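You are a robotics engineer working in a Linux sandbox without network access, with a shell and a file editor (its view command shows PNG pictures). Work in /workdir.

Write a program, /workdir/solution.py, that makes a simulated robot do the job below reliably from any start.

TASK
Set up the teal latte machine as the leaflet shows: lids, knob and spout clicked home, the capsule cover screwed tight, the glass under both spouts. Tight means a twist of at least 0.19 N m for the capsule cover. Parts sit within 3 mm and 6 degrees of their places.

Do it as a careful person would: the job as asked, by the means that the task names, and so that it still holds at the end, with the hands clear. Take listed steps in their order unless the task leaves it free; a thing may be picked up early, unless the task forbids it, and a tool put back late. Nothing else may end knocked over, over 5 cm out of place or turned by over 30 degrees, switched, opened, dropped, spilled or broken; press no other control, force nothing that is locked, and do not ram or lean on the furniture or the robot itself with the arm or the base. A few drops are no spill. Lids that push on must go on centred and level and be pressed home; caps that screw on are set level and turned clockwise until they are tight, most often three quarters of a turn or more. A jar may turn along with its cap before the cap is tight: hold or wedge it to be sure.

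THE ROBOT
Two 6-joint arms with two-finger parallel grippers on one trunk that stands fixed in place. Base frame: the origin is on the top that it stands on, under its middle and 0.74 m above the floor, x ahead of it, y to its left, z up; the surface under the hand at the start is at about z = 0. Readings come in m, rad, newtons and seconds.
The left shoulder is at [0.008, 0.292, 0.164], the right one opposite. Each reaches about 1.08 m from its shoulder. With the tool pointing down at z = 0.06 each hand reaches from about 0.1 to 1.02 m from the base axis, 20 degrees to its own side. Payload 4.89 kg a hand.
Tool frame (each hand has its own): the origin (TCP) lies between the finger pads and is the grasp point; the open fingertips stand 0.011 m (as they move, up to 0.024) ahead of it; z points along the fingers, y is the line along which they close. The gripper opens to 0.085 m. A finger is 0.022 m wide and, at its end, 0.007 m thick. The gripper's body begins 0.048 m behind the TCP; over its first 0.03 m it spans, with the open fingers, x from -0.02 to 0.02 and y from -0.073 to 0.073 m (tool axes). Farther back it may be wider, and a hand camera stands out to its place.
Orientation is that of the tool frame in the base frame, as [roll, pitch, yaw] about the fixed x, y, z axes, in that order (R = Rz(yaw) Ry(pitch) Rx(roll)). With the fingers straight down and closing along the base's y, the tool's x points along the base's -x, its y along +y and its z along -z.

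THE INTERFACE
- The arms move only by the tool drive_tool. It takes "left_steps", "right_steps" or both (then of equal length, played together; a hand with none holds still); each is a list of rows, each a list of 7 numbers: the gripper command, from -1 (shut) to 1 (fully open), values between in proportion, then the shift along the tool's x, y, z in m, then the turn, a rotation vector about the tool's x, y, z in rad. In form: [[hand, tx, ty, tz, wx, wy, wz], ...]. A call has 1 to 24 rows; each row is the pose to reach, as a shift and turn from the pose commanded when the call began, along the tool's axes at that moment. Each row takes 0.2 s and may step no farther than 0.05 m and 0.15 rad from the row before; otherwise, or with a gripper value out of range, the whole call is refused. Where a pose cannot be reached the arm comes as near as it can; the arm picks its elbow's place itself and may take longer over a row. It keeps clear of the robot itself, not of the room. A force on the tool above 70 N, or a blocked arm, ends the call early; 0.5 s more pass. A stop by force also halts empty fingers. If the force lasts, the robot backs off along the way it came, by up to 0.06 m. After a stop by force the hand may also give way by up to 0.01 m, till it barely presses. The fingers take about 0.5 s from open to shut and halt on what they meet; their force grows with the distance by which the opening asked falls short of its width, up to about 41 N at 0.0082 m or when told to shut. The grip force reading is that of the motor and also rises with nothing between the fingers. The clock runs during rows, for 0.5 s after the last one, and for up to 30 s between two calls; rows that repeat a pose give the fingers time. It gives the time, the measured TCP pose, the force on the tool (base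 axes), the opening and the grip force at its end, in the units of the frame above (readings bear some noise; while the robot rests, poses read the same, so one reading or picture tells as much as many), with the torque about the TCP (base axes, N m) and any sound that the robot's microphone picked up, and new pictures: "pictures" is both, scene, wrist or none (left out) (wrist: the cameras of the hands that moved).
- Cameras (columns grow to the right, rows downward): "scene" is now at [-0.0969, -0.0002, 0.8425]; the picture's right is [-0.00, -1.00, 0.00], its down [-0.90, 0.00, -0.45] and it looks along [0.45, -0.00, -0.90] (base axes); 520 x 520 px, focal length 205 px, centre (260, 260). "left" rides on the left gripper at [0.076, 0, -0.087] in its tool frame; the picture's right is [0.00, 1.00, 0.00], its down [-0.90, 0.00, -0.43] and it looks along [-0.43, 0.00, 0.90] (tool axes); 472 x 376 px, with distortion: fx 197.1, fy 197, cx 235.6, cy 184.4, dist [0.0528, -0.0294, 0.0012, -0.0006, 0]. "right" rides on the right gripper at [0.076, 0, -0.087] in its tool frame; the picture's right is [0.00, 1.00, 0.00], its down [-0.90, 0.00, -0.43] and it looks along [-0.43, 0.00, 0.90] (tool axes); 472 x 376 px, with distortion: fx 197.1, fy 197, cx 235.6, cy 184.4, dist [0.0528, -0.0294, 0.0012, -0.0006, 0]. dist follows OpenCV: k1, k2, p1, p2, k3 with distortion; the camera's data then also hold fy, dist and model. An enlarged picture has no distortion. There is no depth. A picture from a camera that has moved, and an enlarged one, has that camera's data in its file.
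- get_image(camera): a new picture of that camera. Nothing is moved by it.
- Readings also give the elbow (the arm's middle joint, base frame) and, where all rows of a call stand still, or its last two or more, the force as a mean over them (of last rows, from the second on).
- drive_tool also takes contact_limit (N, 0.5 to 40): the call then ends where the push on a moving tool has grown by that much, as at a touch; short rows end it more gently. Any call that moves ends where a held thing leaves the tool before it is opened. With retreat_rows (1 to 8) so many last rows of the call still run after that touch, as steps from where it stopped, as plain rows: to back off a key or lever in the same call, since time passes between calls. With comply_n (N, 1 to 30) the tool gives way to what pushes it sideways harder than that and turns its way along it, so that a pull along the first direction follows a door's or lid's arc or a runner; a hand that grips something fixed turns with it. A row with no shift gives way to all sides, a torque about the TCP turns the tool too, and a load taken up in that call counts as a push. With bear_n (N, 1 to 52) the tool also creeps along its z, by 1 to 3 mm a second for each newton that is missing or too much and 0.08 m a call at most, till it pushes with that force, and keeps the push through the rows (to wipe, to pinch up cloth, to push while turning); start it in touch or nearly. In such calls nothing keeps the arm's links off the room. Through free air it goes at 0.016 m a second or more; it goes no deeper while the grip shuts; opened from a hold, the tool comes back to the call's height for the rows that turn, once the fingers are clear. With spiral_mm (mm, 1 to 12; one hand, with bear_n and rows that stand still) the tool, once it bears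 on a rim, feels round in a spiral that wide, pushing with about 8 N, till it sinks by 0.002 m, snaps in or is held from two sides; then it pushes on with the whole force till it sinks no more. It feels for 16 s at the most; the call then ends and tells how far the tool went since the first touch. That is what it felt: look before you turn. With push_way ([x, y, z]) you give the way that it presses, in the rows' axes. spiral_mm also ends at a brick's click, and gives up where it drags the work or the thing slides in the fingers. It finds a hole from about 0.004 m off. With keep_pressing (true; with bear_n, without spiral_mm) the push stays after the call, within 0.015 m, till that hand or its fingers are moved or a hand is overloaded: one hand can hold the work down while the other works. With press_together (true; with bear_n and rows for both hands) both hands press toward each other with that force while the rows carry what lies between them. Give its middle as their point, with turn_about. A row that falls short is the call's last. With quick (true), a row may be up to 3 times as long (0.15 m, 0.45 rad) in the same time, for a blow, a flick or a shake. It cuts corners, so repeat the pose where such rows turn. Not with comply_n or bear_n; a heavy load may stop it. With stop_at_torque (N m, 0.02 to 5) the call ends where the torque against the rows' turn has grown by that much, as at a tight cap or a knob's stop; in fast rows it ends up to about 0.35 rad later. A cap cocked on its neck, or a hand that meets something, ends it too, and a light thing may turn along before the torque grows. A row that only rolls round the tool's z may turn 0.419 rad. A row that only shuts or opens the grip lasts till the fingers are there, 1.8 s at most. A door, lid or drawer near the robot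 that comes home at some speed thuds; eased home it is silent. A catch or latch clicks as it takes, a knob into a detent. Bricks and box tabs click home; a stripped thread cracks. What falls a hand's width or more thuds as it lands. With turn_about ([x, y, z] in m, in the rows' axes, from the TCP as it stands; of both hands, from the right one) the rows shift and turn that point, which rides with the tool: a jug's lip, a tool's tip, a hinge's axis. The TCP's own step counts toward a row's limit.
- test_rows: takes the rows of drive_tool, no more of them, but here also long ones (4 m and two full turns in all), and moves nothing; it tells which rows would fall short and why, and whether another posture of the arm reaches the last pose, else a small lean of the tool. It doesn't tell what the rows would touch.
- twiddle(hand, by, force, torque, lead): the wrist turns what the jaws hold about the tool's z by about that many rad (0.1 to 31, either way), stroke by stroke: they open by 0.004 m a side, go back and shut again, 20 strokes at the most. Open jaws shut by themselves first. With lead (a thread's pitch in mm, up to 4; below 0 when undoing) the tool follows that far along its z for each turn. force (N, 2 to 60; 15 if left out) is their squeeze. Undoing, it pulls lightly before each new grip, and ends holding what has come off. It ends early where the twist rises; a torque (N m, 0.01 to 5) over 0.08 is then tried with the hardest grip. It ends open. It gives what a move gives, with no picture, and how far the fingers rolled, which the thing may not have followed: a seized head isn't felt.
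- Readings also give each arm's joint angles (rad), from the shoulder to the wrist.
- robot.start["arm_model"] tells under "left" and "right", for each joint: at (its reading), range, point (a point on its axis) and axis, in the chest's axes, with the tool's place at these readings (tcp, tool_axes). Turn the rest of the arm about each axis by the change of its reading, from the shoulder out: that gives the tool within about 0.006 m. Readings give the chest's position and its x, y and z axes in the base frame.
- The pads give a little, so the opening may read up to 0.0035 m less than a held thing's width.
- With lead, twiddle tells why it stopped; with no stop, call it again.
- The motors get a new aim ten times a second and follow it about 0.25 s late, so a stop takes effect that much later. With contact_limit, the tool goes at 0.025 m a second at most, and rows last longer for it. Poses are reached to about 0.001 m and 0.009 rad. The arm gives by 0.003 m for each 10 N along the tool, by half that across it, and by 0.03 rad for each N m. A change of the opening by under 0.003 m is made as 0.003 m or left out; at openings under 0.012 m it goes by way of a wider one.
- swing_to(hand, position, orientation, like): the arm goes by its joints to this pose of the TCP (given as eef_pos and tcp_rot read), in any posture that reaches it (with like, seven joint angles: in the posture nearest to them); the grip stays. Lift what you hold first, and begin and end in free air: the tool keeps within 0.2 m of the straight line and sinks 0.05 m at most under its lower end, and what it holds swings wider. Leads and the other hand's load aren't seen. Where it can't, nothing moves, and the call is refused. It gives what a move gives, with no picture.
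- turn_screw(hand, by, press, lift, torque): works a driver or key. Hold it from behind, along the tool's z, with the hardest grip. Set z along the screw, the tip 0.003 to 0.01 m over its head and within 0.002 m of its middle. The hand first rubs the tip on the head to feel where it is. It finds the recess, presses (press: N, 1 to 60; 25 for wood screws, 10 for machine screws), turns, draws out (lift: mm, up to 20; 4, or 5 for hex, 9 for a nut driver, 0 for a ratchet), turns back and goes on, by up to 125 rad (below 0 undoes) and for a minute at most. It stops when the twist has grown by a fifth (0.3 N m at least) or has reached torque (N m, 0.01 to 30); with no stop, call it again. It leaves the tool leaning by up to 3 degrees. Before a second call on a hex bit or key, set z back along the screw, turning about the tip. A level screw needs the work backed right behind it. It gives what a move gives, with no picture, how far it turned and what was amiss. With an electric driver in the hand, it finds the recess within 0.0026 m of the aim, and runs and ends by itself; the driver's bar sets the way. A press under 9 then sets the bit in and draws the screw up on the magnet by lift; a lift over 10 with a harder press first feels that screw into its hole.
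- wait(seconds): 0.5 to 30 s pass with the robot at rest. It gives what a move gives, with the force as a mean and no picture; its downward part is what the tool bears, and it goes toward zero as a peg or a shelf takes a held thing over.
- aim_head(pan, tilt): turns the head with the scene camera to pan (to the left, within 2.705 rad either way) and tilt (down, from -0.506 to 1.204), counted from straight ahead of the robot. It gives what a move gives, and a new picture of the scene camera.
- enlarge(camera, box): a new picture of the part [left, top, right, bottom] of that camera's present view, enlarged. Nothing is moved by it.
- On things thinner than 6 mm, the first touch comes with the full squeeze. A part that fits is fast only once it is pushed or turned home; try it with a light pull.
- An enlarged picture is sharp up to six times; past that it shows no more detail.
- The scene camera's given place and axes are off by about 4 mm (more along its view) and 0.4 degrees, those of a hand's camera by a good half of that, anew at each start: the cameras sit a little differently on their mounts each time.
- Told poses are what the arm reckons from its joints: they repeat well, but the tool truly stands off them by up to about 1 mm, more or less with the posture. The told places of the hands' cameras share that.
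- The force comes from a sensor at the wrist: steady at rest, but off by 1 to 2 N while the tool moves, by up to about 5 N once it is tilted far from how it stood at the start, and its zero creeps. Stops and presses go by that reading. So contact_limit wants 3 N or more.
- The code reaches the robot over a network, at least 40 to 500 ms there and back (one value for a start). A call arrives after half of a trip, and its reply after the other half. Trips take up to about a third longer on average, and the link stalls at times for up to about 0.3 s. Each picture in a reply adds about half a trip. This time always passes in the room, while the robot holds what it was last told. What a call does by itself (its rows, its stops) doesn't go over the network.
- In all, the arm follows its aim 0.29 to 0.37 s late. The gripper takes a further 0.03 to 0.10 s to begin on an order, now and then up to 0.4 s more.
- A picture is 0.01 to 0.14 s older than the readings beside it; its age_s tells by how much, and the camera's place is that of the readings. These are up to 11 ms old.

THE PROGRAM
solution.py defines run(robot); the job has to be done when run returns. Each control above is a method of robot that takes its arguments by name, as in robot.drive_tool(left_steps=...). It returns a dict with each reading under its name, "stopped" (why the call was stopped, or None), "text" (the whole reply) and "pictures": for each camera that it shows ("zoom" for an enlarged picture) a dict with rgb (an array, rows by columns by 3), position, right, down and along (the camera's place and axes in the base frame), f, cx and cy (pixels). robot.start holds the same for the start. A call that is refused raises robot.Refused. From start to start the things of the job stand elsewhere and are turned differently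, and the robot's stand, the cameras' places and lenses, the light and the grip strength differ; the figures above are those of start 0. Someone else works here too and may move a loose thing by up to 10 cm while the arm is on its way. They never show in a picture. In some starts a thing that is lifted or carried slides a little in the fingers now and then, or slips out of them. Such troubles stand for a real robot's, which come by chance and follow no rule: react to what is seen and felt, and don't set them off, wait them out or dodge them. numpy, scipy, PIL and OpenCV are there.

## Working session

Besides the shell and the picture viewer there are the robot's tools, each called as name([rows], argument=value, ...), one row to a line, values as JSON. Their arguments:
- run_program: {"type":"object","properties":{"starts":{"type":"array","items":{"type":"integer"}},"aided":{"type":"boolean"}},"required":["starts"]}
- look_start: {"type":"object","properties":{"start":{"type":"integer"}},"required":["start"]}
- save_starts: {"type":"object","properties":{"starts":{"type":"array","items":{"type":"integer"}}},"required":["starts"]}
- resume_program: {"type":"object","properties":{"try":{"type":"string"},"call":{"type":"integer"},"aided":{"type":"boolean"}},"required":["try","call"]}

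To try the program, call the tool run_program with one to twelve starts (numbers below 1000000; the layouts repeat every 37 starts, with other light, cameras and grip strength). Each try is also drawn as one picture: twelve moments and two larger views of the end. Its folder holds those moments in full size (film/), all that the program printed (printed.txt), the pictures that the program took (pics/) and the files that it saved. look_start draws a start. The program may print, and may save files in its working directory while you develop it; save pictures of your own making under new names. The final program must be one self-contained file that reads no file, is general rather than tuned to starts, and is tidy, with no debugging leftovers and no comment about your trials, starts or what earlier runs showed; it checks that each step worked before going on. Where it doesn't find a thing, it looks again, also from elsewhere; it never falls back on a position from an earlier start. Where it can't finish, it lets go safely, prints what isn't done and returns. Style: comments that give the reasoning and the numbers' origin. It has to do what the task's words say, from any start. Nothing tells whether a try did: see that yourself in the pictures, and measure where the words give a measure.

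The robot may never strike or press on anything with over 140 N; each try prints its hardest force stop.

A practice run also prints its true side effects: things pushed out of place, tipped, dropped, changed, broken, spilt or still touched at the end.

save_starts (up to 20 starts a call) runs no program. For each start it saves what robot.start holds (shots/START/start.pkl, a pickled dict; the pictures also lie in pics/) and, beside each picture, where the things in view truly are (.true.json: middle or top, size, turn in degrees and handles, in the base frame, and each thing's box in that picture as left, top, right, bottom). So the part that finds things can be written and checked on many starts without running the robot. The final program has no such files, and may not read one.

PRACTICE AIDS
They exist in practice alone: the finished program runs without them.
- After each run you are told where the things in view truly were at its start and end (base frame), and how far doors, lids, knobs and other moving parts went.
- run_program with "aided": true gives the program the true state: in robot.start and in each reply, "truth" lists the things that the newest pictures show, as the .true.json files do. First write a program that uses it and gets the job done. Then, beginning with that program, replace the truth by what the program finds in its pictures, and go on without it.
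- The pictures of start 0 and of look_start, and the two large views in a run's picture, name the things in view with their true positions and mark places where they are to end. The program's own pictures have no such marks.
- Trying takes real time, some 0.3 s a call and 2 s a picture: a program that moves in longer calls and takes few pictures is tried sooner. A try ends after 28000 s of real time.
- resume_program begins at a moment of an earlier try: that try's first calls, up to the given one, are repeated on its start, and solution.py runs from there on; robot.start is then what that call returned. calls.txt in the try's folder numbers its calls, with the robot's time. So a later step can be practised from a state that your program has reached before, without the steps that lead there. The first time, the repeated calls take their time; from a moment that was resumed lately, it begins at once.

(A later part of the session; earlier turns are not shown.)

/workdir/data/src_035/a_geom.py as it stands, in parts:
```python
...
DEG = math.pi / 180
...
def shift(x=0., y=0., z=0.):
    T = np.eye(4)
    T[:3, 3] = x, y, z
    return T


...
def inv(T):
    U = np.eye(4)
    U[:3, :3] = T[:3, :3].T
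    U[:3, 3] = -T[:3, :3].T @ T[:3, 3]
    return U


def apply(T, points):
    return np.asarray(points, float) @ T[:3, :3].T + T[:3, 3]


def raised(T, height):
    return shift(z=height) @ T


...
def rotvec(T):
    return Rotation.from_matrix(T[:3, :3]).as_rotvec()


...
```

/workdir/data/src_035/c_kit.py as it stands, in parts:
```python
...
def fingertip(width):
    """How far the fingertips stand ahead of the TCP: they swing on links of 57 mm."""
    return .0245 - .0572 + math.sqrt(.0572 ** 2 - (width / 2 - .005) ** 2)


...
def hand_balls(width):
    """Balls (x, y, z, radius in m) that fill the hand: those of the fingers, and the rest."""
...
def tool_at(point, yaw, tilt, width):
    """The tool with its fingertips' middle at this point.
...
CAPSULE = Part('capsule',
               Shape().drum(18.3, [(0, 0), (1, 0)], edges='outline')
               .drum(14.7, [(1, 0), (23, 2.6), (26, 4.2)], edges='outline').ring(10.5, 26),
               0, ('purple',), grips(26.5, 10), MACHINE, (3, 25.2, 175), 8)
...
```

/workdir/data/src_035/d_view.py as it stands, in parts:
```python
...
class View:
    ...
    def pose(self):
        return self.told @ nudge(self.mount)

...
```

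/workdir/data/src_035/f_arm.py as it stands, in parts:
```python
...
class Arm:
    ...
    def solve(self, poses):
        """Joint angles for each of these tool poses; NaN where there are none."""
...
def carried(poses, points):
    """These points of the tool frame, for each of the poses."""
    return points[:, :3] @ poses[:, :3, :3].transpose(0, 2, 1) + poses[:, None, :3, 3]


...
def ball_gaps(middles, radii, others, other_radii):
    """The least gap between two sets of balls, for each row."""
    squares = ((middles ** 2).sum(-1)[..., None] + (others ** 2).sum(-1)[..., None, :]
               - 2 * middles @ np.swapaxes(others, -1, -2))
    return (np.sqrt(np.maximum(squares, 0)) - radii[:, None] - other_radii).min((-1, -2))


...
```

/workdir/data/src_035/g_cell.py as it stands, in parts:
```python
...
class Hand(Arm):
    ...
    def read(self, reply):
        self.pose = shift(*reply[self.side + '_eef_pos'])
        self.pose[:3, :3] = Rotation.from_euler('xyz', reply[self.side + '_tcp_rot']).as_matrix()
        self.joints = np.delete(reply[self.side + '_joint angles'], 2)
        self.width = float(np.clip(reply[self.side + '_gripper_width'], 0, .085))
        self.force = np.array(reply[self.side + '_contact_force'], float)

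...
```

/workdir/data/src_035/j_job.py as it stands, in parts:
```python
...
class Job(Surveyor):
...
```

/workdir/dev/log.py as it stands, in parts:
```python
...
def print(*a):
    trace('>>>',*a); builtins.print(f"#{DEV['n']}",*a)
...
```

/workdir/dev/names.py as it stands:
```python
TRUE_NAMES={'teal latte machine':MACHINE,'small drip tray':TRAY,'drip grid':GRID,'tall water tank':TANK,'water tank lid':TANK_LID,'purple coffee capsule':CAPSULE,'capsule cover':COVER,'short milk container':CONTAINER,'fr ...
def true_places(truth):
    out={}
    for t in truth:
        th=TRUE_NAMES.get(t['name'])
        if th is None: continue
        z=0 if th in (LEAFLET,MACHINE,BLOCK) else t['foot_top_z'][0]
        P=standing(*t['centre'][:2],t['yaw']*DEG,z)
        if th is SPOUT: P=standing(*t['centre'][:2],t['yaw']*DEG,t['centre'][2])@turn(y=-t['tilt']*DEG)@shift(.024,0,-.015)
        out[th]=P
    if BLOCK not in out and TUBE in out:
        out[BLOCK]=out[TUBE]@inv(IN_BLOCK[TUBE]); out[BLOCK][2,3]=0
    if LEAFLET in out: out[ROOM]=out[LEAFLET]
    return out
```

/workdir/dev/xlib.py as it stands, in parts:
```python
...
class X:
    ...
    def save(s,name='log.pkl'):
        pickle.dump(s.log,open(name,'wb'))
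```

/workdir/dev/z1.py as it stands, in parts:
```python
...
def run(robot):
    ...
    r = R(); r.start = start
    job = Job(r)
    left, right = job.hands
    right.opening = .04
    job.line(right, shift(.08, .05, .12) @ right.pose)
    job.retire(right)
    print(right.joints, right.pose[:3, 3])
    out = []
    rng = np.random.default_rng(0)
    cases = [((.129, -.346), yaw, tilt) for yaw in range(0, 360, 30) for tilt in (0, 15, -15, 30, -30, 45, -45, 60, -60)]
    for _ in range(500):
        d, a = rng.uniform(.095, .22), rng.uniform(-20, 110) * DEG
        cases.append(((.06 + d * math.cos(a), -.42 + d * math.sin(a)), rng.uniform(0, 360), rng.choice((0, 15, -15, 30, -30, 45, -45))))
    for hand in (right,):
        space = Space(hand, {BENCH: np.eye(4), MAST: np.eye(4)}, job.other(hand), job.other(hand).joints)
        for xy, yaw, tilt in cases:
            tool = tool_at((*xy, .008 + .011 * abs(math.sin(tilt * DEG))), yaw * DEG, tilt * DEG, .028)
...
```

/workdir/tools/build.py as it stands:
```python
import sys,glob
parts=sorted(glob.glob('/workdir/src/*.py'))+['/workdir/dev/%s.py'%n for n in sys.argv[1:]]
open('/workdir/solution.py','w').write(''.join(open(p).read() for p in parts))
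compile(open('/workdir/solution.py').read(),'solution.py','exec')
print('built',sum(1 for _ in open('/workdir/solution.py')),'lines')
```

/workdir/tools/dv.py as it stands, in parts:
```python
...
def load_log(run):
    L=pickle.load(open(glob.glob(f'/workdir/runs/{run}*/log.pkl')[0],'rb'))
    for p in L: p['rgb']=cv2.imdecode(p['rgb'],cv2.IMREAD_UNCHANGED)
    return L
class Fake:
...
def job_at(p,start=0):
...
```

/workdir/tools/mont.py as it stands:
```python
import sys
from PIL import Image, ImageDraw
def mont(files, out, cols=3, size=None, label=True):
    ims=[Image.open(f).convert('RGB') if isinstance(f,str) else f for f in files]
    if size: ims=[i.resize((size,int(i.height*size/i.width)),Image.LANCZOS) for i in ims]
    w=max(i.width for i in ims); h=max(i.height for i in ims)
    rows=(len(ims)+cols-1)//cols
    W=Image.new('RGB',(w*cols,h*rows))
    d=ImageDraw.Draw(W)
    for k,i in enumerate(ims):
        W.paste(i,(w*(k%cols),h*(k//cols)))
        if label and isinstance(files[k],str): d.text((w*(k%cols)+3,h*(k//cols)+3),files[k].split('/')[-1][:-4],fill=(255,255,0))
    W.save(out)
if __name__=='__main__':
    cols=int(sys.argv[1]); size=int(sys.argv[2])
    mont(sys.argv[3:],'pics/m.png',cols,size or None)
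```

```bash
cd /workdir && grep -v review runs/039_start24/trace.txt | sed -n '/== take/,$p' | cut -c1-330 | head -70
```

```text
#42 t=751 == take capsule [right cost 8.8 tilt -45 w 26]
    #45 measure capsule met 0.69 moved [0.52 2.03 0.01] [ 0.   -0.01  1.31] vs truth [ 1.27 -0.11  0.01] -0.0
    #47 t=765 drive_tool right p=[ 142.6 -333.1   68.3] F=[ 1.3  5.4 -2.8] M=[-0.25 -0.07  0.18] w=39.3 ff=0.4 stopped in row 2 (right hand): the force on the tool changed by as much as was asked (hand on the robot's body); the commanded pose now lies on the row's line, as far along as the tool got
#47 t=765 == lose capsule 
>>> Trouble: the fingers did not get down to the capsule.
#47 t=765 == back_off
    #54 search 1 rests, 1 views, 1.3 s
        0.85 leaflet [621.36 -69.31   0.  ] lean 0 vs truth [-0.64  0.69  0.  ] -0.2
        0.75 leaflet [635.65 -66.36   0.  ] lean 0 vs truth [13.65  3.64  0.  ] -0.7
        0.51 leaflet [ 617.31 -238.74    0.  ] lean 0 vs truth [  -4.69 -168.74    0.  ] 0.3
    #55 identify capsule -> 0.68 capsule [ 130.03 -346.06    0.  ] lean 0 vs truth [ 1.03 -0.06  0.  ] 0.0
#55 t=769 == take capsule [right cost 10.4 tilt 45 w 26]
    #56 t=781 drive_tool right p=[ 150.3 -326.5   79.4] F=[ 0.   2.4 -0.5] M=[-0.22  0.05  0.22] w=38.9 ff=0.0 right hand out of reach, approached as far as the arm can: row 22 (row 22: the arm would meet the robot's body; short by 0.002 m and 0.105 rad)
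    #57 t=782 drive_tool right p=[ 150.3 -326.4   79.4] F=[ 0.3  2.5 -0.7] M=[-0.25  0.09  0.21] w=38.9 ff=0.2 right hand out of reach, approached as far as the arm can: row 1 (row 1: the arm would meet the robot's body; short by 0.003 m and 0.122 rad)
>>> Trouble: the right hand fell short of its goal.
#57 t=782 == back_off
#65 t=786 == take capsule [right cost 11.4 tilt -45 w 26]
    #66 t=793 drive_tool right p=[ 144.2 -331.5   71.6] F=[-0.3  3.2 -0.5] M=[-0.3   0.01  0.28] w=38.9 ff=0.3 right hand out of reach, approached as far as the arm can: row 21 (row 21: the arm would meet the robot's body; short by 0.004 m and 0.105 rad)
    #68 measure capsule met 0.76 moved [-0.23  0.34  0.12] [ 0.02 -0.01 -0.  ] vs truth [0.8  0.27 0.12] 0.0
    #69 t=796 drive_tool right p=[ 144.2 -331.5   71.6] F=[-0.3  3.1 -0.4] M=[-0.29  0.02  0.27] w=38.9 ff=0.0 right hand out of reach, approached as far as the arm can: row 2 (row 2: the arm would meet the robot's body; short by 0.002 m and 0.07 rad)
    #70 t=796 drive_tool right p=[ 144.2 -331.5   71.6] F=[-0.2  3.2 -0.5] M=[-0.3   0.03  0.27] w=38.9 ff=0.1 right hand out of reach, approached as far as the arm can: row 1 (row 1: the arm would meet the robot's body; short by 0.006 m and 0.017 rad)
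#70 t=796 == lose capsule 
>>> Trouble: the fingers did not get down to the capsule.
#70 t=796 == back_off
    #78 identify capsule -> 0.69 capsule [ 129.79 -346.01    0.  ] lean 0 vs truth [ 0.79 -0.01  0.  ] 0.0
#78 t=800 == take capsule [right cost 13.5 tilt 45 w 26]
    #79 t=809 drive_tool right p=[ 150.5 -326.3   79.6] F=[ 0.4  2.4 -0.5] M=[-0.23  0.09  0.18] w=38.9 ff=0.0 right hand out of reach, approached as far as the arm can: row 21 (row 21: the arm would meet the robot's body; short by 0.003 m and 0.122 rad)
    #80 t=810 drive_tool right p=[ 150.6 -326.3   79.6] F=[ 0.4  2.4 -0.6] M=[-0.24  0.09  0.19] w=38.9 ff=0.0 right hand out of reach, approached as far as the arm can: row 1 (row 1: the arm would meet the robot's body; short by 0.002 m and 0.087 rad)
>>> Trouble: the right hand fell short of its goal.
#80 t=810 == back_off
#88 t=814 == take capsule [right cost 17.5 tilt 45 w 26]
    #89 t=818 drive_tool right p=[ 148.3 -329.    76.4] F=[-0.2  2.2 -0.8] M=[-0.22  0.03  0.21] w=38.9 ff=0.0 right hand out of reach, approached as far as the arm can: row 7 (row 7: the arm would meet the robot's body; short by 0.006 m and 0.052 rad)
>>> Trouble: the right hand fell short of its goal.
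#89 t=818 == back_off
#97 t=822 == take capsule [right cost 23.5 tilt 45 w 26]
    #98 t=826 drive_tool right p=[ 146.9 -329.4   74.5] F=[-0.3  2.6 -0.3] M=[-0.22  0.    0.25] w=38.9 ff=0.2 right hand out of reach, approached as far as the arm can: row 4 (row 4: the arm would meet the robot's body; short by 0.009 m and 0.017 rad)
    #100 measure capsule met 0.64 moved [0.08 0.61 0.22] [-0.    0.    0.03] vs truth [0.86 0.6  0.22] 0.0
    #101 t=828 drive_tool right p=[ 146.8 -329.5   74.4] F=[-0.4  2.6 -0.2] M=[-0.22 -0.01  0.25] w=38.9 ff=0.0 right hand out of reach, approached as far as the arm can: row 1 (row 1: the arm would meet the robot's body; short by 0.004 m and 0.0 rad)
    #102 t=829 drive_tool right p=[ 146.8 -329.5   74.4] F=[-0.3  2.7 -0.2] M=[-0.24 -0.01  0.26] w=38.9 ff=0.1 right hand out of reach, approached as far as the arm can: row 1 (row 1: the arm would meet the robot's body; short by 0.007 m and 0.0 rad)
#102 t=829 == lose capsule 
>>> Trouble: the fingers did not get down to the capsule.
#102 t=829 == back_off
#109 t=833 == go_and_see right capsule  
    #111 identify capsule -> 0.67 capsule [ 129.82 -347.07    0.  ] lean 0 vs truth [ 0.82 -1.07  0.  ] 0.0
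#111 t=838 == take capsule [right cost 30.7 tilt -45 w 26]
    #112 t=845 drive_tool right p=[ 145.9 -330.3   76.2] F=[ 0.2  2.1 -0.6] M=[-0.22  0.07  0.18] w=38.9 ff=0.0 right hand out of reach, approached as far as the arm can: row 23 (row 23: the arm would meet the robot's body; short by 0.006 m and 0.07 rad)
>>> Trouble: the right hand fell short of its goal.
#113 t=846 == back_off
#121 t=850 == take capsule [right cost 40.7 tilt -45 w 26]
    #122 t=854 drive_tool right p=[ 147.4 -329.6   76.5] F=[-0.2  2.8 -0.1] M=[-0.24 -0.01  0.25] w=38.9 ff=0.1 right hand out of reach, approached as far as the arm can: row 4 (row 4: the arm would meet the robot's body; short by 0.012 m and 0.017 rad)
>>> Trouble: the right hand fell short of its goal.
#122 t=854 == back_off
#130 t=858 == take capsule [right cost 52.7 tilt -45 w 26]
    #131 t=862 drive_tool right p=[ 147.7 -329.5   76.1] F=[ 0.2  2.9 -0.1] M=[-0.25  0.02  0.23] w=38.9 ff=0.0 right hand out of reach, approached as far as the arm can: row 4 (row 4: the arm would meet the robot's body; short by 0.011 m and 0.0 rad)
>>> Trouble: the right hand fell short of its goal.
#131 t=862 == back_off
#139 t=866 == take capsule [right cost 54.6 tilt 45 w 26]
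    #140 t=873 drive_tool right p=[ 150.8 -326.    79.4] F=[-0.7  2.7 -0.9] M=[-0.3  -0.01  0.3 ] w=38.9 ff=0.2 right hand out of reach, approached as far as the arm can: row 23 (row 23: the arm would meet the robot's body; short by 0.004 m and 0.157 rad)
    #141 t=874 drive_tool right p=[ 150.9 -325.9   79.4] F=[-0.8  2.8 -1. ] M=[-0.32 -0.01  0.31] w=38.9 ff=0.1 right hand out of reach, approached as far as the arm can: row 1 (row 1: the arm would meet the robot's body; short by 0.003 m and 0.122 rad)
>>> Trouble: the right hand fell short of its goal.
#141 t=874 == back_off
#149 t=878 == take capsule [right cost 67.7 tilt -45 w 26]
    #150 t=885 drive_tool right p=[ 144.8 -331.3   72.4] F=[-0.2  3.1 -0.5] M=[-0.3   0.03  0.27] w=38.9 ff=0.1 right hand out of reach, approached as far as the arm can: row 21 (row 21: the arm would meet the robot's body; short by 0.005 m and 0.14 rad)
    #152 measure capsule met 0.76 moved [-0.03  1.08  0.28] [0.02 0.   0.  ] vs truth [0.79 0.01 0.28] -0.0
    #153 t=888 drive_tool right p=[ 144.4 -332.2   71.7] F=[-1.   2.7 -0.6] M=[-0.28 -0.06  0.3 ] w=38.9 ff=0.1 right hand out of reach, approached as far as the arm can: row 2 (row 2: the arm would meet the robot's body; short by 0.002 m and 0.07 rad)
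    #154 t=889 drive_tool right p=[ 144.4 -332.1   71.7] F=[-1.2  3.  -0.7] M=[-0.32 -0.06  0.34] w=38.9 ff=0.1 right hand out of reach, approached as far as the arm can: row 1 (row 1: the arm would meet the robot's body; short by 0.006 m and 0.017 rad)
#154 t=889 == lose capsule 
>>> Trouble: the fingers did not get down to the capsule.
#154 t=889 == back_off
    #162 identify capsule -> 0.68 capsule [ 129.92 -346.2     0.  ] lean 0 vs truth [ 0.92 -0.2   0.  ] -0.0
```

```bash
cd /workdir && cat > /tmp/c.py <<'EOF'
exec(open('/workdir/tools/dv.py').read())
np.set_printoptions(precision=3)
L=load_log('039')
f,b=hand_balls(.039)
for p in L:
    if p['n'] in (45,68,100,152):
        j=job_at(p); h=j.hands[1]
        poses,links=h.links(h.joints)
        print(p['n'],h.joints, h.width); print(h.pose[:3]); print(np.abs(poses[0]-h.pose).max())
        def g(bl,sl): return ball_gaps(carried(poses,bl),bl[:,3],links[:,sl],h.RADII[sl])[0]*1e3
        print(f"fing-col {g(f,slice(0,3)):.0f} knuck-col {g(b[:36],slice(0,3)):.0f} body-col {g(b[36:],slice(0,3)):.0f} | knuck-sh {g(b[:36],slice(3,12)):.0f} body-sh {g(b[36:],slice(3,12)):.0f}")
        print(j.places[CAPSULE])
        Image.fromarray(p['rgb']).save(f"/tmp/p{p['n']}.png")
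EOF
python3 /tmp/c.py; python3 - <<'EOF'
import pickle
st=pickle.load(open('/workdir/runs/037_start24/state.pkl','rb'))
print(st.keys())
print(st.get('arm_model'))
EOF
```

```text
45 [ 0.305 -0.246  2.573  1.599  1.892 -0.346] 0.0403
[[-0.506 -0.698 -0.507  0.141]
 [-0.495  0.716 -0.491 -0.334]
 [ 0.706  0.003 -0.708  0.069]]
0.0013990258452455384
fing-col 23 knuck-col 41 body-col 33 | knuck-sh 47 body-sh 32
[[ 1.    -0.     0.     0.13 ]
 [ 0.     1.     0.    -0.348]
 [ 0.     0.     1.     0.   ]
 [ 0.     0.     0.     1.   ]]
68 [ 0.335 -0.237  2.56   1.595  1.901 -0.194] 0.0389
[[-0.592 -0.641 -0.489  0.144]
 [-0.4    0.76  -0.512 -0.332]
 [ 0.7   -0.108 -0.706  0.072]]
0.0013417849762295542
fing-col 27 knuck-col 42 body-col 39 | knuck-sh 53 body-sh 33
[[ 1.    -0.023  0.     0.13 ]
 [ 0.023  1.     0.    -0.346]
 [ 0.     0.     1.     0.   ]
 [ 0.     0.     0.     1.   ]]
100 [ 0.328 -0.234  2.546  1.581  1.89   2.798] 0.0389
[[ 0.493  0.712 -0.5    0.147]
 [ 0.505 -0.702 -0.502 -0.33 ]
 [-0.708 -0.005 -0.706  0.074]]
0.0009459828454434493
fing-col 32 knuck-col 48 body-col 67 | knuck-sh 51 body-sh 62
[[ 1.     0.     0.     0.13 ]
 [-0.     1.     0.    -0.346]
 [ 0.     0.     1.     0.   ]
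 [ 0.     0.     0.     1.   ]]
152 [ 0.344 -0.244  2.56   1.597  1.902 -0.176] 0.0389
[[-0.605 -0.638 -0.476  0.145]
 [-0.394  0.76  -0.517 -0.331]
 [ 0.692 -0.125 -0.711  0.072]]
0.00108263919638385
fing-col 28 knuck-col 42 body-col 39 | knuck-sh 54 body-sh 32
[[ 0.999 -0.042  0.     0.13 ]
 [ 0.042  0.999  0.    -0.347]
 [ 0.     0.     1.     0.   ]
 [ 0.     0.     0.     1.   ]]
dict_keys(['stopped', 'text', 'time', 'left_eef_pos', 'left_tcp_rot', 'left_contact_force', 'left_moment', 'left_gripper_width', 'left_finger_force', 'left_joint angles', 'left_elbow', 'right_eef_pos', 'right_tcp_rot', 'right_contact_force', 'right_moment', 'right_gripper_width', 'right_finger_force', 'right_joint angles', 'right_elbow', 'right hand out of reach, approached as far as the arm can', "right joints allow a turn about the tool's z of", 'chest position', 'chest axes', 'head pan, tilt', 'truth', 'arm_model'])
{'left': {'at': [0.58643, 0.22777, 0.0, 1.43117, 1.66033, 1.57062, 0.58713], 'range': [[-2.96706, 2.96706], [-1.65806, 1.95477], [0.0, 0.0], [0.03491, 2.86234], [-1.15192, 4.76475], [-2.96706, 2.96706], [-3.05433, 3.05433]], 'point': [[0.06, 0.42, 0.0], [-0.0164, 0.3051, 0.0], [-0.0164, 0.3051, 0.0], [0.1361, 0.361, 0.4141], [0.4613, 0.1449, 0.3795], [0.391, 0.0392, 0.3795], [0.4744, -0.0163, 0.2797]], 'axis': [[0.0, 0.0, -1.0], [0.5534, 0.8329, 0.0], [0.0, 0.0, 0.0], [0.5534, 0.8329, 0.0], [-0.5534, -0.8329, 0.0], [0.8329, -0.5534, 0.0014], [-0.0011, 0.0009, 1.0]], 'slides': [False, False, False, False, False, False, False], 'tcp': [0.4746, -0.0164, 0.1376], 'tool_axes': [[-1.0, -0.0006, -0.0011], [-0.0006, 1.0, -0.0009], [0.0011, -0.0009, -1.0]]}, 'right': {'at': [-0.45763, -0.17383, 0.0, 1.60221, 1.42873, 1.57219, -0.45815], 'range': [[-2.96706, 2.96706], [-1.65806, 1.95477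], [0.0, 0.0], [0.03491, 2.86234], [-1.15192, 4.76475], [-2.96706, 2.96706], [-3.05433, 3.05433]], 'point': [[0.06, -0.42, 0.0], [0.121, -0.2962, 0.0], [0.121, -0.2962, 0.0], [-0.0029, -0.3812, 0.4186], [0.3452, -0.5527, 0.4743], [0.4013, -0.4387, 0.4743], [0.491, -0.483, 0.3743]], 'axis': [[0.0, 0.0, 1.0], [0.4418, 0.8971, 0.0], [0.0, 0.0, 0.0], [0.4418, 0.8971, 0.0], [-0.4418, -0.8971, 0.0], [-0.8971, 0.4418, -0.0005], [-0.0002, -0.0015, -1.0]], 'slides': [False, False, False, False, False, False, False], 'tcp': [0.491, -0.4833, 0.2323], 'tool_axes': [[-1.0, -0.0005, 0.0002], [-0.0005, 1.0, -0.0015], [-0.0002, -0.0015, -1.0]]}}
```

```bash
cd /workdir && cat > /tmp/d.py <<'EOF'
exec(open('/workdir/tools/dv.py').read())
import json
st=pickle.load(open('/workdir/runs/037_start24/state.pkl','rb'))
j=Job(Fake(0))
for h in j.hands: h.read(st)
h=j.hands[1]
im=np.array(Image.open('/workdir/runs/037_start24/pics/445_right.png').convert('RGB')); c=json.load(open('/workdir/runs/037_start24/pics/445_right.json'))
im=np.clip((im/255.)**.55*255,0,255).astype(np.uint8)
S=2; im=cv2.resize(im,None,fx=S,fy=S,interpolation=cv2.INTER_CUBIC)
R=np.array([c['right'],c['down'],c['along']]); 
def proj(P):
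    P=(np.array(P)-c['position'])@R.T
    px,_=cv2.projectPoints(P,np.zeros(3),np.zeros(3),np.array([[c['f'],0,c['cx']],[0,c.get('fy',c['f']),c['cy']],[0,0,1]]),np.array(c['dist']))
    return px[:,0]*S
for r,z,col in ((.075,0,(255,0,0)),(.06,.05,(0,255,0)),(.06,.1,(0,255,255))):
    a=np.linspace(0,6.28,90)
    for p in proj(np.c_[.06+r*np.cos(a),-.42+r*np.sin(a),z+0*a]): cv2.circle(im,tuple(int(v) for v in p),1,col,-1)
Image.fromarray(im).save('/workdir/pics/m.png')
EOF
python3 /tmp/d.py
```

```text
(no output)
```

View /workdir/pics/m.png

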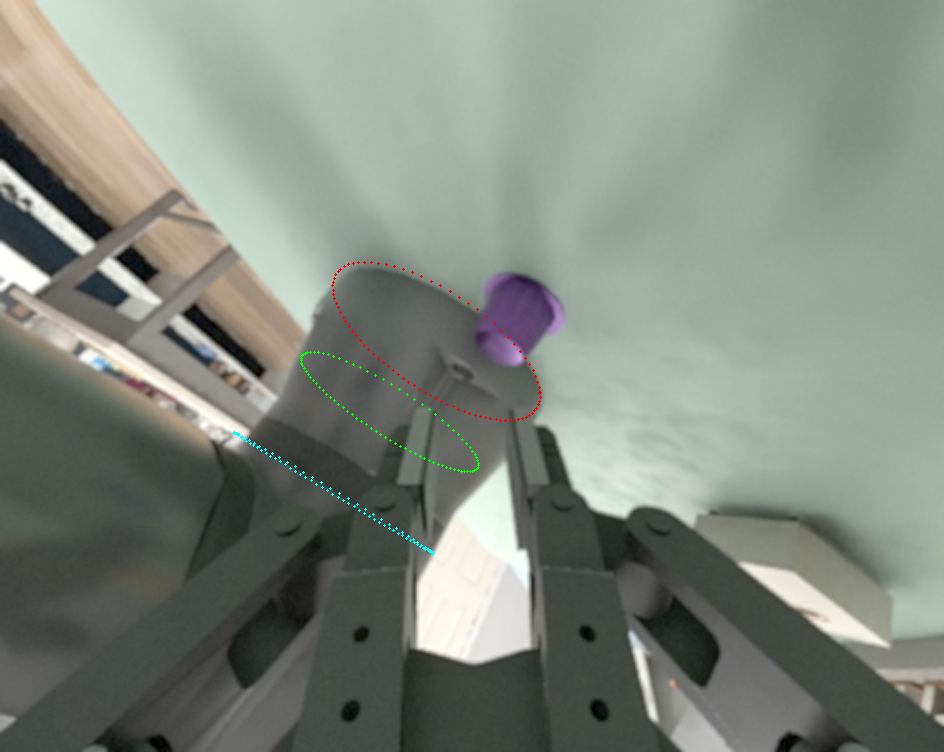

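```bash
cd /workdir && python3 - <<'EOF'
s=open('dev/z1.py').read()
a=s.index("    rng = np.random")
s=s[:a]+'''    hand = right
    for az, height, tilt, flip, width in itertools.product((15, 45, 75), (.015, .04, .065, .09, .12), (45, 60, 75), (0, 1), (.04,)):
        away = np.array([math.cos(az * DEG), math.sin(az * DEG), 0])
        def at(d):
            return tool_at((.06, -.42, height) + away * d, (az + 180 * flip) * DEG, (tilt if flip else -tilt) * DEG, width)
        q1 = hand.solve(raised(at(.22), .1))[0]
        if not np.isfinite(q1).all():
            continue
        poses = list(hand.links(np.linspace(hand.joints, q1, 7)[1:])[0]) + [at(.2)] + [at(d) for d in np.arange(.15, .069, -.005)]
        rows = [[width / .0425 - 1, *map(float, s[:3, 3]), *map(float, rotvec(s))] for s in [inv(hand.pose) @ p for p in poses]]
        try:
            text = robot.test_rows(**{hand.side + '_steps': rows})['text']
        except robot.Refused as e:
            text = 'REFUSED ' + str(e)
        out.append((az, height, tilt, flip, width, poses, text))
    pickle.dump(out, open('probe.pkl', 'wb'))
    print(len(out)); print(out[0][-1]); print(out[1][-1])
'''
open('dev/z2.py','w').write(s)
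EOF
python3 tools/build.py z2
```

```text
built 2649 lines
```

resume_program(try="036_start24", call=401)

```text
start 24: the program ran to its end; ended at 667 s after 65 calls; force stops 0; side effects: none; picture: runs/040_start24/film.png
truly, at the start (base frame, m): teal latte machine middle [0.408, -0.068, 0.092], turned -88.0 degrees; small drip tray middle [0.515, 0.286, 0.012], turned -86.0 degrees; drip grid middle [0.204, -0.214, 0.007], turned -7.0 degrees; tall water tank middle [0.19, -0.088, 0.07], turned 153.0 degrees; purple coffee capsule middle [0.116, -0.257, 0.013], turned 165.0 degrees; short milk container middle [0.51, -0.464, 0.048], turned 26.0 degrees; suction tube middle [0.335, -0.371, 0.069], turned -112.0 degrees; latte glass middle [0.171, 0.197, 0.038], turned 149.0 degrees; water tank lid middle [0.402, 0.164, 0.013], turned -180.0 degrees; capsule cover middle [0.209, 0.101, 0.023], turned 90.0 degrees; frothing lid middle [0.278, -0.487, 0.015], turned -38.0 degrees; froth knob middle [0.213, -0.009, 0.011], turned -172.0 degrees; milk spout middle [0.361, -0.304, 0.038], turned -112.0 degrees; leaflet middle [0.622, -0.07, 0.233], turned -91.0 degrees; letter d middle [0.443, -0.546, 0.038], turned -90.0 degrees; letter e middle [0.443, -0.592, 0.038], turned -90.0 degrees
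truly, at the end (base frame, m): teal latte machine middle [0.408, -0.068, 0.092], turned -88.0 degrees; small drip tray middle [0.362, -0.073, 0.02], turned 92.0 degrees; drip grid middle [0.362, -0.073, 0.033], turned 92.0 degrees; tall water tank middle [0.425, 0.023, 0.082], turned 92.0 degrees; short milk container middle [0.51, -0.464, 0.048], turned 26.0 degrees; suction tube middle [0.335, -0.371, 0.069], turned -112.0 degrees; latte glass middle [0.171, 0.197, 0.038], turned 149.0 degrees; water tank lid middle [0.425, 0.023, 0.159], turned 92.0 degrees; capsule cover middle [0.209, 0.101, 0.023], turned 90.0 degrees; frothing lid middle [0.278, -0.487, 0.015], turned -38.0 degrees; froth knob middle [0.213, -0.009, 0.011], turned -172.0 degrees; milk spout middle [0.361, -0.304, 0.038], turned -112.0 degrees; leaflet middle [0.622, -0.07, 0.233], turned -91.0 degrees; drying block middle [0.352, -0.328, 0.018], turned -112.0 degrees; letter d middle [0.443, -0.546, 0.038], turned -90.0 degrees; letter h middle [0.387, -0.546, 0.038], turned -90.0 degrees
[ 0.002 -0.251  1.702  1.452  1.571  0.002] [ 0.444  -0.2854  0.3806]
60
right hand would fall short: row 19, 20, 21, 22, 23, 24 (row 19: the arm would meet the robot's body; short by 0.003 m and 0.0 rad; no clear posture reaches the last pose from here)
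right hand would fall short: row 19, 20, 21, 22, 23, 24 (row 19: the arm would meet the robot's body; short by 0.003 m and 0.0 rad; no clear posture reaches the last pose from here)
```

```bash
cd /workdir && cat > /tmp/b.py <<'EOF'
exec(open('/workdir/tools/dv.py').read())
out=pickle.load(open('/workdir/runs/040_start24/probe.pkl','rb'))
j=Job(Fake(0)); h=j.hands[1]
f,b=hand_balls(.04)
for az,height,tilt,flip,width,P,text in sorted(out,key=lambda o:(o[1],o[2],o[3],o[0])):
    m=re.search(r'\(row (\d+): ([^;]*); short by ([\d.]+) m',text)
    if not m: print(az,height,tilt,flip,text[:80]); continue
    k=int(m[1])-1; pose=shift(*np.array([math.cos(az*DEG),math.sin(az*DEG),0])*float(m[3]))@P[k]
    q=h.solve(pose)[0]
    poses,links=h.links(q)
    def g(bl,sl): return ball_gaps(carried(poses,bl),bl[:,3],links[:,sl],h.RADII[sl])[0]*1e3
    tip=apply(pose,(0,0,fingertip(width))); F=carried(poses,f)[0]; rad=(np.hypot(F[:,0]-.06,F[:,1]+.42)-f[:,3]); 
    print(f"h {height} tilt {tilt} flip {flip} az {az} row {k+1} tip d={np.hypot(tip[0]-.06,tip[1]+.42)*1e3:.0f} nearest finger r={rad.min()*1e3:.0f} z={F[rad.argmin(),2]*1e3:.0f} | fing-col {g(f,slice(0,3)):.0f} knuck-col {g(b[:36],slice(0,3)):.0f} body-col {g(b[36:],slice(0,3)):.0f} | fing-sh {g(f,slice(3,12)):.0f} knuck-sh {g(b[:36],slice(3,12)):.0f} body-sh {g(b[36:],slice(3,12)):.0f}", m[2][-12:])
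EOF
python3 /tmp/b.py
```

```text
h 0.015 tilt 45 flip 0 az 15 row 19 tip d=98 nearest finger r=95 z=23 | fing-col 17 knuck-col 39 body-col 28 | fing-sh 82 knuck-sh 63 body-sh 25 robot's body
h 0.015 tilt 45 flip 0 az 45 row 19 tip d=102 nearest finger r=98 z=23 | fing-col 21 knuck-col 43 body-col 32 | fing-sh 84 knuck-sh 67 body-sh 29 robot's body
h 0.015 tilt 45 flip 0 az 75 row 19 tip d=100 nearest finger r=96 z=23 | fing-col 19 knuck-col 41 body-col 30 | fing-sh 83 knuck-sh 65 body-sh 27 robot's body
h 0.015 tilt 45 flip 1 az 15 row 19 tip d=98 nearest finger r=95 z=23 | fing-col 17 knuck-col 39 body-col 57 | fing-sh 82 knuck-sh 63 body-sh 54 robot's body
h 0.015 tilt 45 flip 1 az 45 row 19 tip d=102 nearest finger r=98 z=23 | fing-col 21 knuck-col 43 body-col 61 | fing-sh 84 knuck-sh 67 body-sh 58 robot's body
h 0.015 tilt 45 flip 1 az 75 row 19 tip d=100 nearest finger r=96 z=23 | fing-col 19 knuck-col 41 body-col 59 | fing-sh 83 knuck-sh 65 body-sh 56 robot's body
h 0.015 tilt 60 flip 0 az 15 row 20 tip d=94 nearest finger r=93 z=23 | fing-col 15 knuck-col 43 body-col 62 | fing-sh 90 knuck-sh 82 body-sh 58 robot's body
h 0.015 tilt 60 flip 0 az 45 row 20 tip d=97 nearest finger r=96 z=23 | fing-col 18 knuck-col 46 body-col 65 | fing-sh 91 knuck-sh 84 body-sh 61 robot's body
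h 0.015 tilt 60 flip 0 az 75 row 20 tip d=95 nearest finger r=94 z=23 | fing-col 16 knuck-col 44 body-col 63 | fing-sh 90 knuck-sh 82 body-sh 59 robot's body
h 0.015 tilt 75 flip 0 az 15 row 22 tip d=84 nearest finger r=85 z=23 | fing-col 8 knuck-col 40 body-col 82 | fing-sh 88 knuck-sh 88 body-sh 83 robot's body
h 0.015 tilt 75 flip 0 az 45 row 22 tip d=86 nearest finger r=87 z=23 | fing-col 10 knuck-col 42 body-col 84 | fing-sh 89 knuck-sh 89 body-sh 85 robot's body
h 0.015 tilt 75 flip 0 az 75 row 22 tip d=85 nearest finger r=86 z=23 | fing-col 9 knuck-col 41 body-col 83 | fing-sh 89 knuck-sh 89 body-sh 84 robot's body
h 0.04 tilt 45 flip 0 az 15 row 17 tip d=108 nearest finger r=104 z=48 | fing-col 27 knuck-col 49 body-col 37 | fing-sh 70 knuck-sh 60 body-sh 36 robot's body
h 0.04 tilt 45 flip 0 az 45 row 17 tip d=111 nearest finger r=107 z=48 | fing-col 30 knuck-col 52 body-col 40 | fing-sh 72 knuck-sh 63 body-sh 39 robot's body
h 0.04 tilt 45 flip 0 az 75 row 17 tip d=110 nearest finger r=106 z=48 | fing-col 29 knuck-col 51 body-col 39 | fing-sh 72 knuck-sh 62 body-sh 38 robot's body
h 0.04 tilt 45 flip 1 az 15 row 17 tip d=108 nearest finger r=104 z=48 | fing-col 27 knuck-col 49 body-col 67 | fing-sh 70 knuck-sh 60 body-sh 60 robot's body
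h 0.04 tilt 45 flip 1 az 45 row 17 tip d=111 nearest finger r=107 z=48 | fing-col 30 knuck-col 52 body-col 70 | fing-sh 72 knuck-sh 63 body-sh 63 robot's body
h 0.04 tilt 45 flip 1 az 75 row 17 tip d=110 nearest finger r=106 z=48 | fing-col 29 knuck-col 51 body-col 69 | fing-sh 72 knuck-sh 62 body-sh 62 robot's body
h 0.04 tilt 60 flip 0 az 15 row 18 tip d=106 nearest finger r=104 z=48 | fing-col 27 knuck-col 58 body-col 71 | fing-sh 76 knuck-sh 73 body-sh 69 robot's body
h 0.04 tilt 60 flip 0 az 45 row 17 tip d=109 nearest finger r=107 z=48 | fing-col 30 knuck-col 61 body-col 74 | fing-sh 77 knuck-sh 76 body-sh 72 robot's body
h 0.04 tilt 60 flip 0 az 75 row 18 tip d=108 nearest finger r=106 z=48 | fing-col 29 knuck-col 60 body-col 73 | fing-sh 77 knuck-sh 75 body-sh 71 robot's body
h 0.04 tilt 75 flip 0 az 15 row 18 tip d=103 nearest finger r=104 z=48 | fing-col 26 knuck-col 61 body-col 101 | fing-sh 76 knuck-sh 84 body-sh 98 robot's body
h 0.04 tilt 75 flip 0 az 45 row 18 tip d=106 nearest finger r=106 z=48 | fing-col 29 knuck-col 64 body-col 104 | fing-sh 78 knuck-sh 86 body-sh 101 robot's body
h 0.04 tilt 75 flip 0 az 75 row 18 tip d=105 nearest finger r=106 z=48 | fing-col 28 knuck-col 63 body-col 103 | fing-sh 78 knuck-sh 85 body-sh 100 robot's body
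h 0.065 tilt 45 flip 0 az 15 row 18 tip d=107 nearest finger r=103 z=73 | fing-col 30 knuck-col 46 body-col 40 | fing-sh 53 knuck-sh 45 body-sh 42 robot's body
h 0.065 tilt 45 flip 0 az 45 row 17 tip d=111 nearest finger r=107 z=73 | fing-col 34 knuck-col 50 body-col 44 | fing-sh 56 knuck-sh 49 body-sh 45 robot's body
h 0.065 tilt 45 flip 0 az 75 row 17 tip d=110 nearest finger r=106 z=73 | fing-col 33 knuck-col 49 body-col 43 | fing-sh 55 knuck-sh 48 body-sh 44 robot's body
h 0.065 tilt 45 flip 1 az 15 row 18 tip d=107 nearest finger r=103 z=73 | fing-col 30 knuck-col 46 body-col 64 | fing-sh 53 knuck-sh 45 body-sh 59 robot's body
h 0.065 tilt 45 flip 1 az 45 row 17 tip d=111 nearest finger r=107 z=73 | fing-col 34 knuck-col 50 body-col 68 | fing-sh 56 knuck-sh 49 body-sh 64 robot's body
h 0.065 tilt 45 flip 1 az 75 row 17 tip d=110 nearest finger r=106 z=73 | fing-col 33 knuck-col 49 body-col 67 | fing-sh 55 knuck-sh 48 body-sh 63 robot's body
h 0.065 tilt 60 flip 0 az 15 row 18 tip d=104 nearest finger r=102 z=73 | fing-col 29 knuck-col 52 body-col 71 | fing-sh 55 knuck-sh 57 body-sh 70 robot's body
h 0.065 tilt 60 flip 0 az 45 row 17 tip d=108 nearest finger r=106 z=73 | fing-col 33 knuck-col 56 body-col 75 | fing-sh 58 knuck-sh 61 body-sh 74 robot's body
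h 0.065 tilt 60 flip 0 az 75 row 18 tip d=107 nearest finger r=105 z=73 | fing-col 32 knuck-col 55 body-col 74 | fing-sh 57 knuck-sh 60 body-sh 73 robot's body
h 0.065 tilt 75 flip 0 az 15 row 19 tip d=101 nearest finger r=102 z=73 | fing-col 28 knuck-col 57 body-col 98 | fing-sh 56 knuck-sh 67 body-sh 96 robot's body
h 0.065 tilt 75 flip 0 az 45 row 18 tip d=105 nearest finger r=106 z=73 | fing-col 32 knuck-col 61 body-col 102 | fing-sh 59 knuck-sh 71 body-sh 100 robot's body
h 0.065 tilt 75 flip 0 az 75 row 18 tip d=104 nearest finger r=105 z=73 | fing-col 31 knuck-col 60 body-col 101 | fing-sh 58 knuck-sh 70 body-sh 99 robot's body
h 0.09 tilt 45 flip 0 az 15 row 21 tip d=90 nearest finger r=87 z=98 | fing-col 9 knuck-col 32 body-col 33 | fing-sh 23 knuck-sh 18 body-sh 38 robot's body
h 0.09 tilt 45 flip 0 az 45 row 21 tip d=91 nearest finger r=88 z=98 | fing-col 10 knuck-col 33 body-col 34 | fing-sh 24 knuck-sh 19 body-sh 39 robot's body
h 0.09 tilt 45 flip 0 az 75 row 21 tip d=91 nearest finger r=88 z=98 | fing-col 10 knuck-col 33 body-col 34 | fing-sh 24 knuck-sh 19 body-sh 39 robot's body
h 0.09 tilt 45 flip 1 az 15 row 21 tip d=90 nearest finger r=87 z=98 | fing-col 9 knuck-col 32 body-col 50 | fing-sh 23 knuck-sh 18 body-sh 47 robot's body
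h 0.09 tilt 45 flip 1 az 45 row 21 tip d=91 nearest finger r=88 z=98 | fing-col 10 knuck-col 33 body-col 51 | fing-sh 24 knuck-sh 19 body-sh 48 robot's body
h 0.09 tilt 45 flip 1 az 75 row 21 tip d=91 nearest finger r=88 z=98 | fing-col 10 knuck-col 33 body-col 51 | fing-sh 24 knuck-sh 19 body-sh 48 robot's body
h 0.09 tilt 60 flip 0 az 15 row 24 tip d=74 nearest finger r=73 z=98 | fing-col -4 knuck-col 24 body-col 47 | fing-sh 18 knuck-sh 18 body-sh 50 robot's body
h 0.09 tilt 60 flip 0 az 45 row 24 tip d=74 nearest finger r=73 z=98 | fing-col -4 knuck-col 24 body-col 47 | fing-sh 18 knuck-sh 18 body-sh 50 robot's body
h 0.09 tilt 60 flip 0 az 75 row 24 tip d=74 nearest finger r=73 z=98 | fing-col -4 knuck-col 24 body-col 47 | fing-sh 18 knuck-sh 18 body-sh 50 robot's body
15 0.09 75 0 every row is in reach
45 0.09 75 0 every row is in reach
75 0.09 75 0 every row is in reach
h 0.12 tilt 45 flip 0 az 15 row 20 tip d=94 nearest finger r=91 z=128 | fing-col 16 knuck-col 34 body-col 52 | fing-sh 9 knuck-sh 15 body-sh 60 robot's body
h 0.12 tilt 45 flip 0 az 45 row 20 tip d=94 nearest finger r=91 z=128 | fing-col 16 knuck-col 34 body-col 52 | fing-sh 9 knuck-sh 15 body-sh 60 robot's body
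h 0.12 tilt 45 flip 0 az 75 row 20 tip d=95 nearest finger r=92 z=128 | fing-col 17 knuck-col 35 body-col 53 | fing-sh 9 knuck-sh 16 body-sh 61 robot's body
h 0.12 tilt 45 flip 1 az 15 row 20 tip d=94 nearest finger r=91 z=128 | fing-col 16 knuck-col 34 body-col 63 | fing-sh 9 knuck-sh 15 body-sh 63 robot's body
h 0.12 tilt 45 flip 1 az 45 row 20 tip d=94 nearest finger r=91 z=128 | fing-col 16 knuck-col 34 body-col 63 | fing-sh 9 knuck-sh 15 body-sh 63 robot's body
h 0.12 tilt 45 flip 1 az 75 row 20 tip d=95 nearest finger r=92 z=128 | fing-col 17 knuck-col 35 body-col 64 | fing-sh 9 knuck-sh 16 body-sh 64 robot's body
h 0.12 tilt 60 flip 0 az 15 row 21 tip d=88 nearest finger r=87 z=128 | fing-col 12 knuck-col 38 body-col 72 | fing-sh 9 knuck-sh 23 body-sh 77 robot's body
h 0.12 tilt 60 flip 0 az 45 row 21 tip d=89 nearest finger r=88 z=128 | fing-col 13 knuck-col 39 body-col 73 | fing-sh 10 knuck-sh 24 body-sh 77 robot's body
h 0.12 tilt 60 flip 0 az 75 row 21 tip d=89 nearest finger r=88 z=128 | fing-col 13 knuck-col 39 body-col 73 | fing-sh 10 knuck-sh 24 body-sh 77 robot's body
h 0.12 tilt 75 flip 0 az 15 row 22 tip d=86 nearest finger r=87 z=128 | fing-col 12 knuck-col 45 body-col 92 | fing-sh 11 knuck-sh 32 body-sh 93 robot's body
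h 0.12 tilt 75 flip 0 az 45 row 22 tip d=86 nearest finger r=87 z=128 | fing-col 12 knuck-col 45 body-col 92 | fing-sh 11 knuck-sh 32 body-sh 93 robot's body
h 0.12 tilt 75 flip 0 az 75 row 22 tip d=86 nearest finger r=87 z=128 | fing-col 12 knuck-col 45 body-col 92 | fing-sh 11 knuck-sh 32 body-sh 93 robot's body
```

```bash
cd /workdir && rm -rf data/src_036 && cp -r src data/src_036 && grep -n "hover(\|base \* \|\.base" src/*.py && sed -n 262,300p src/c_kit.py
```

```text
src/f_arm.py:22:        self.base = np.array([base[0], -abs(base[1]), self.SHOULDER])
src/f_arm.py:34:        wrist = tcp - self.TOOL * z - self.base
src/f_arm.py:71:        poses[:, :3] = np.dstack([x, np.cross(z, x), z, (self.base + wrist) * self.mirror + self.TOOL * z])
src/f_arm.py:72:        return poses, (self.base + np.stack(balls, 1)) * self.mirror
src/g_cell.py:77:        self.trail = [hand.base * hand.mirror for hand in self.hands]
src/h_plan.py:30:def hover(part, pose, tool):
src/h_plan.py:130:                            lambda tool: chain([hover(part, pose, tool), pose @ tool], 3))
src/h_plan.py:197:            room = np.minimum(room, np.hypot(*(points - hand.base * hand.mirror)[:, :2].T) - .2 - radius / 2)
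src/i_look.py:82:        return sorted(self.hands, key=lambda hand: (bool(hand.load), norm(hand.base * hand.mirror - pose[:3, 3])))
src/j_job.py:95:        self.travel(hand, hover(part, pose, plan.tool))
src/j_job.py:99:        self.go(hand, hover(part, self.places[part], plan.tool))
src/j_job.py:121:        self.go(plan.hand, hover(plan.part, plan.hand.load_pose, plan.tool), .012)
FROTHING_LID.may_fall(FLAT_SIDES + [(-90, 0, 0), (0, -90, 0)], slanted(55, 18, (0, 180)) + slanted(76, 18, (90, 270)))
TUBE.may_fall([(0, 88.1, 0)], slanted(16, 118.4, tilts=(60,), up=-2) + slanted(16, 117, tilts=(90,))
              + [grip for height in (30, 60, 90) for grip in slanted(8.6, height, tilts=(90,))])
KNOB.may_fall([(0, 90, 0), (0, 180, 0)], slanted(28, 11) + endwise(22, (0, 11), 3))
# From its head the spout is brought onto its side, by way of a stand with the arm up from which it rolls over.
SPOUT.may_fall([(90, 0, 4.3), (-90, 0, -4.3), (0, 98, 0), (0, 192, 0)],
               by_the_nozzle() + slanted(15.8, 21, tilts=(45, 140, 180)) + endwise(30, (0, 15), 5, (0, 25, -25))
               + endwise(8, (-27, 18.5), 4.5, (0, 25, -25)))
GLASS.may_fall([(0, 86, 0), (0, 180, 0)], slanted(52.5, 50, tilts=(45, 90)) + slanted(48, 24, tilts=(135, 180))
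               + endwise(76, (0, 38), 3))

# The tube and the spout are stuck in a wooden block, at these places; the spout sags in its hole.
BLOCK = Thing('drying block', Shape().box(40, 20, 0, 36, (22.5, 0)).box(22.5, 20, 0, 26, (-40, 0)), colours=('brown',))
IN_BLOCK = {TUBE: shift(.0465, 0, .006), SPOUT: shift(-.0023, 0, .024) @ turn(y=-3 * DEG)}
TUBE.rests = SPOUT.rests = []

# The leaflet (A3) leans back by 28 degrees. Where it stands at first tells where its riser, the bench's
# walls and the pendant lamp are, and from where on the bench belongs to the neighbouring job.
LEAFLET = Thing('leaflet', Shape().box(210, 1, 0, 301, frame=shift(0, -.0925, .1) @ turn(x=-28.3 * DEG)),
                colours=('grey', 'cream'))
LEAFLET.rests = [(np.eye(4), (-120 * DEG, -60 * DEG))]
ROOM = Thing('room', Shape().box(220, 103, 0, 98, (0, -3), edges=None)
             .box(100, 900, 0, 1500, (-710, 0), edges=None).box(1500, 100, 0, 1500, (0, 195), edges=None)
             .box(300, 60, 0, 75, (740, -200), edges=None).box(300, 120, 0, 380, (880, 0), edges=None)
             .box(200, 400, 0, 200, (990, -300), edges=None)
             .drum(320, [(725, 0), (1400, 0)], (285, -630), edges=None, hides=False))

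# In the base frame: the bench's top, and the mast of the scene camera.
BENCH = Thing('bench', Shape().box(2000, 2000, -100, 0, edges=None, hides=False))
MAST = Thing('mast', Shape().drum(51, [(0, 0), (45, 0)], edges=None).drum(44, [(45, 0), (88, 0)], edges=None)
             .box(92, 28, 88, 108, (-17, 0), edges=None).rod(21, (-2, 0, 105), (-100, 0, 515), edges=None)
             .rod(45, (-100, 0, 500), (-130, 0, 900), edges=None, hides=False))
```

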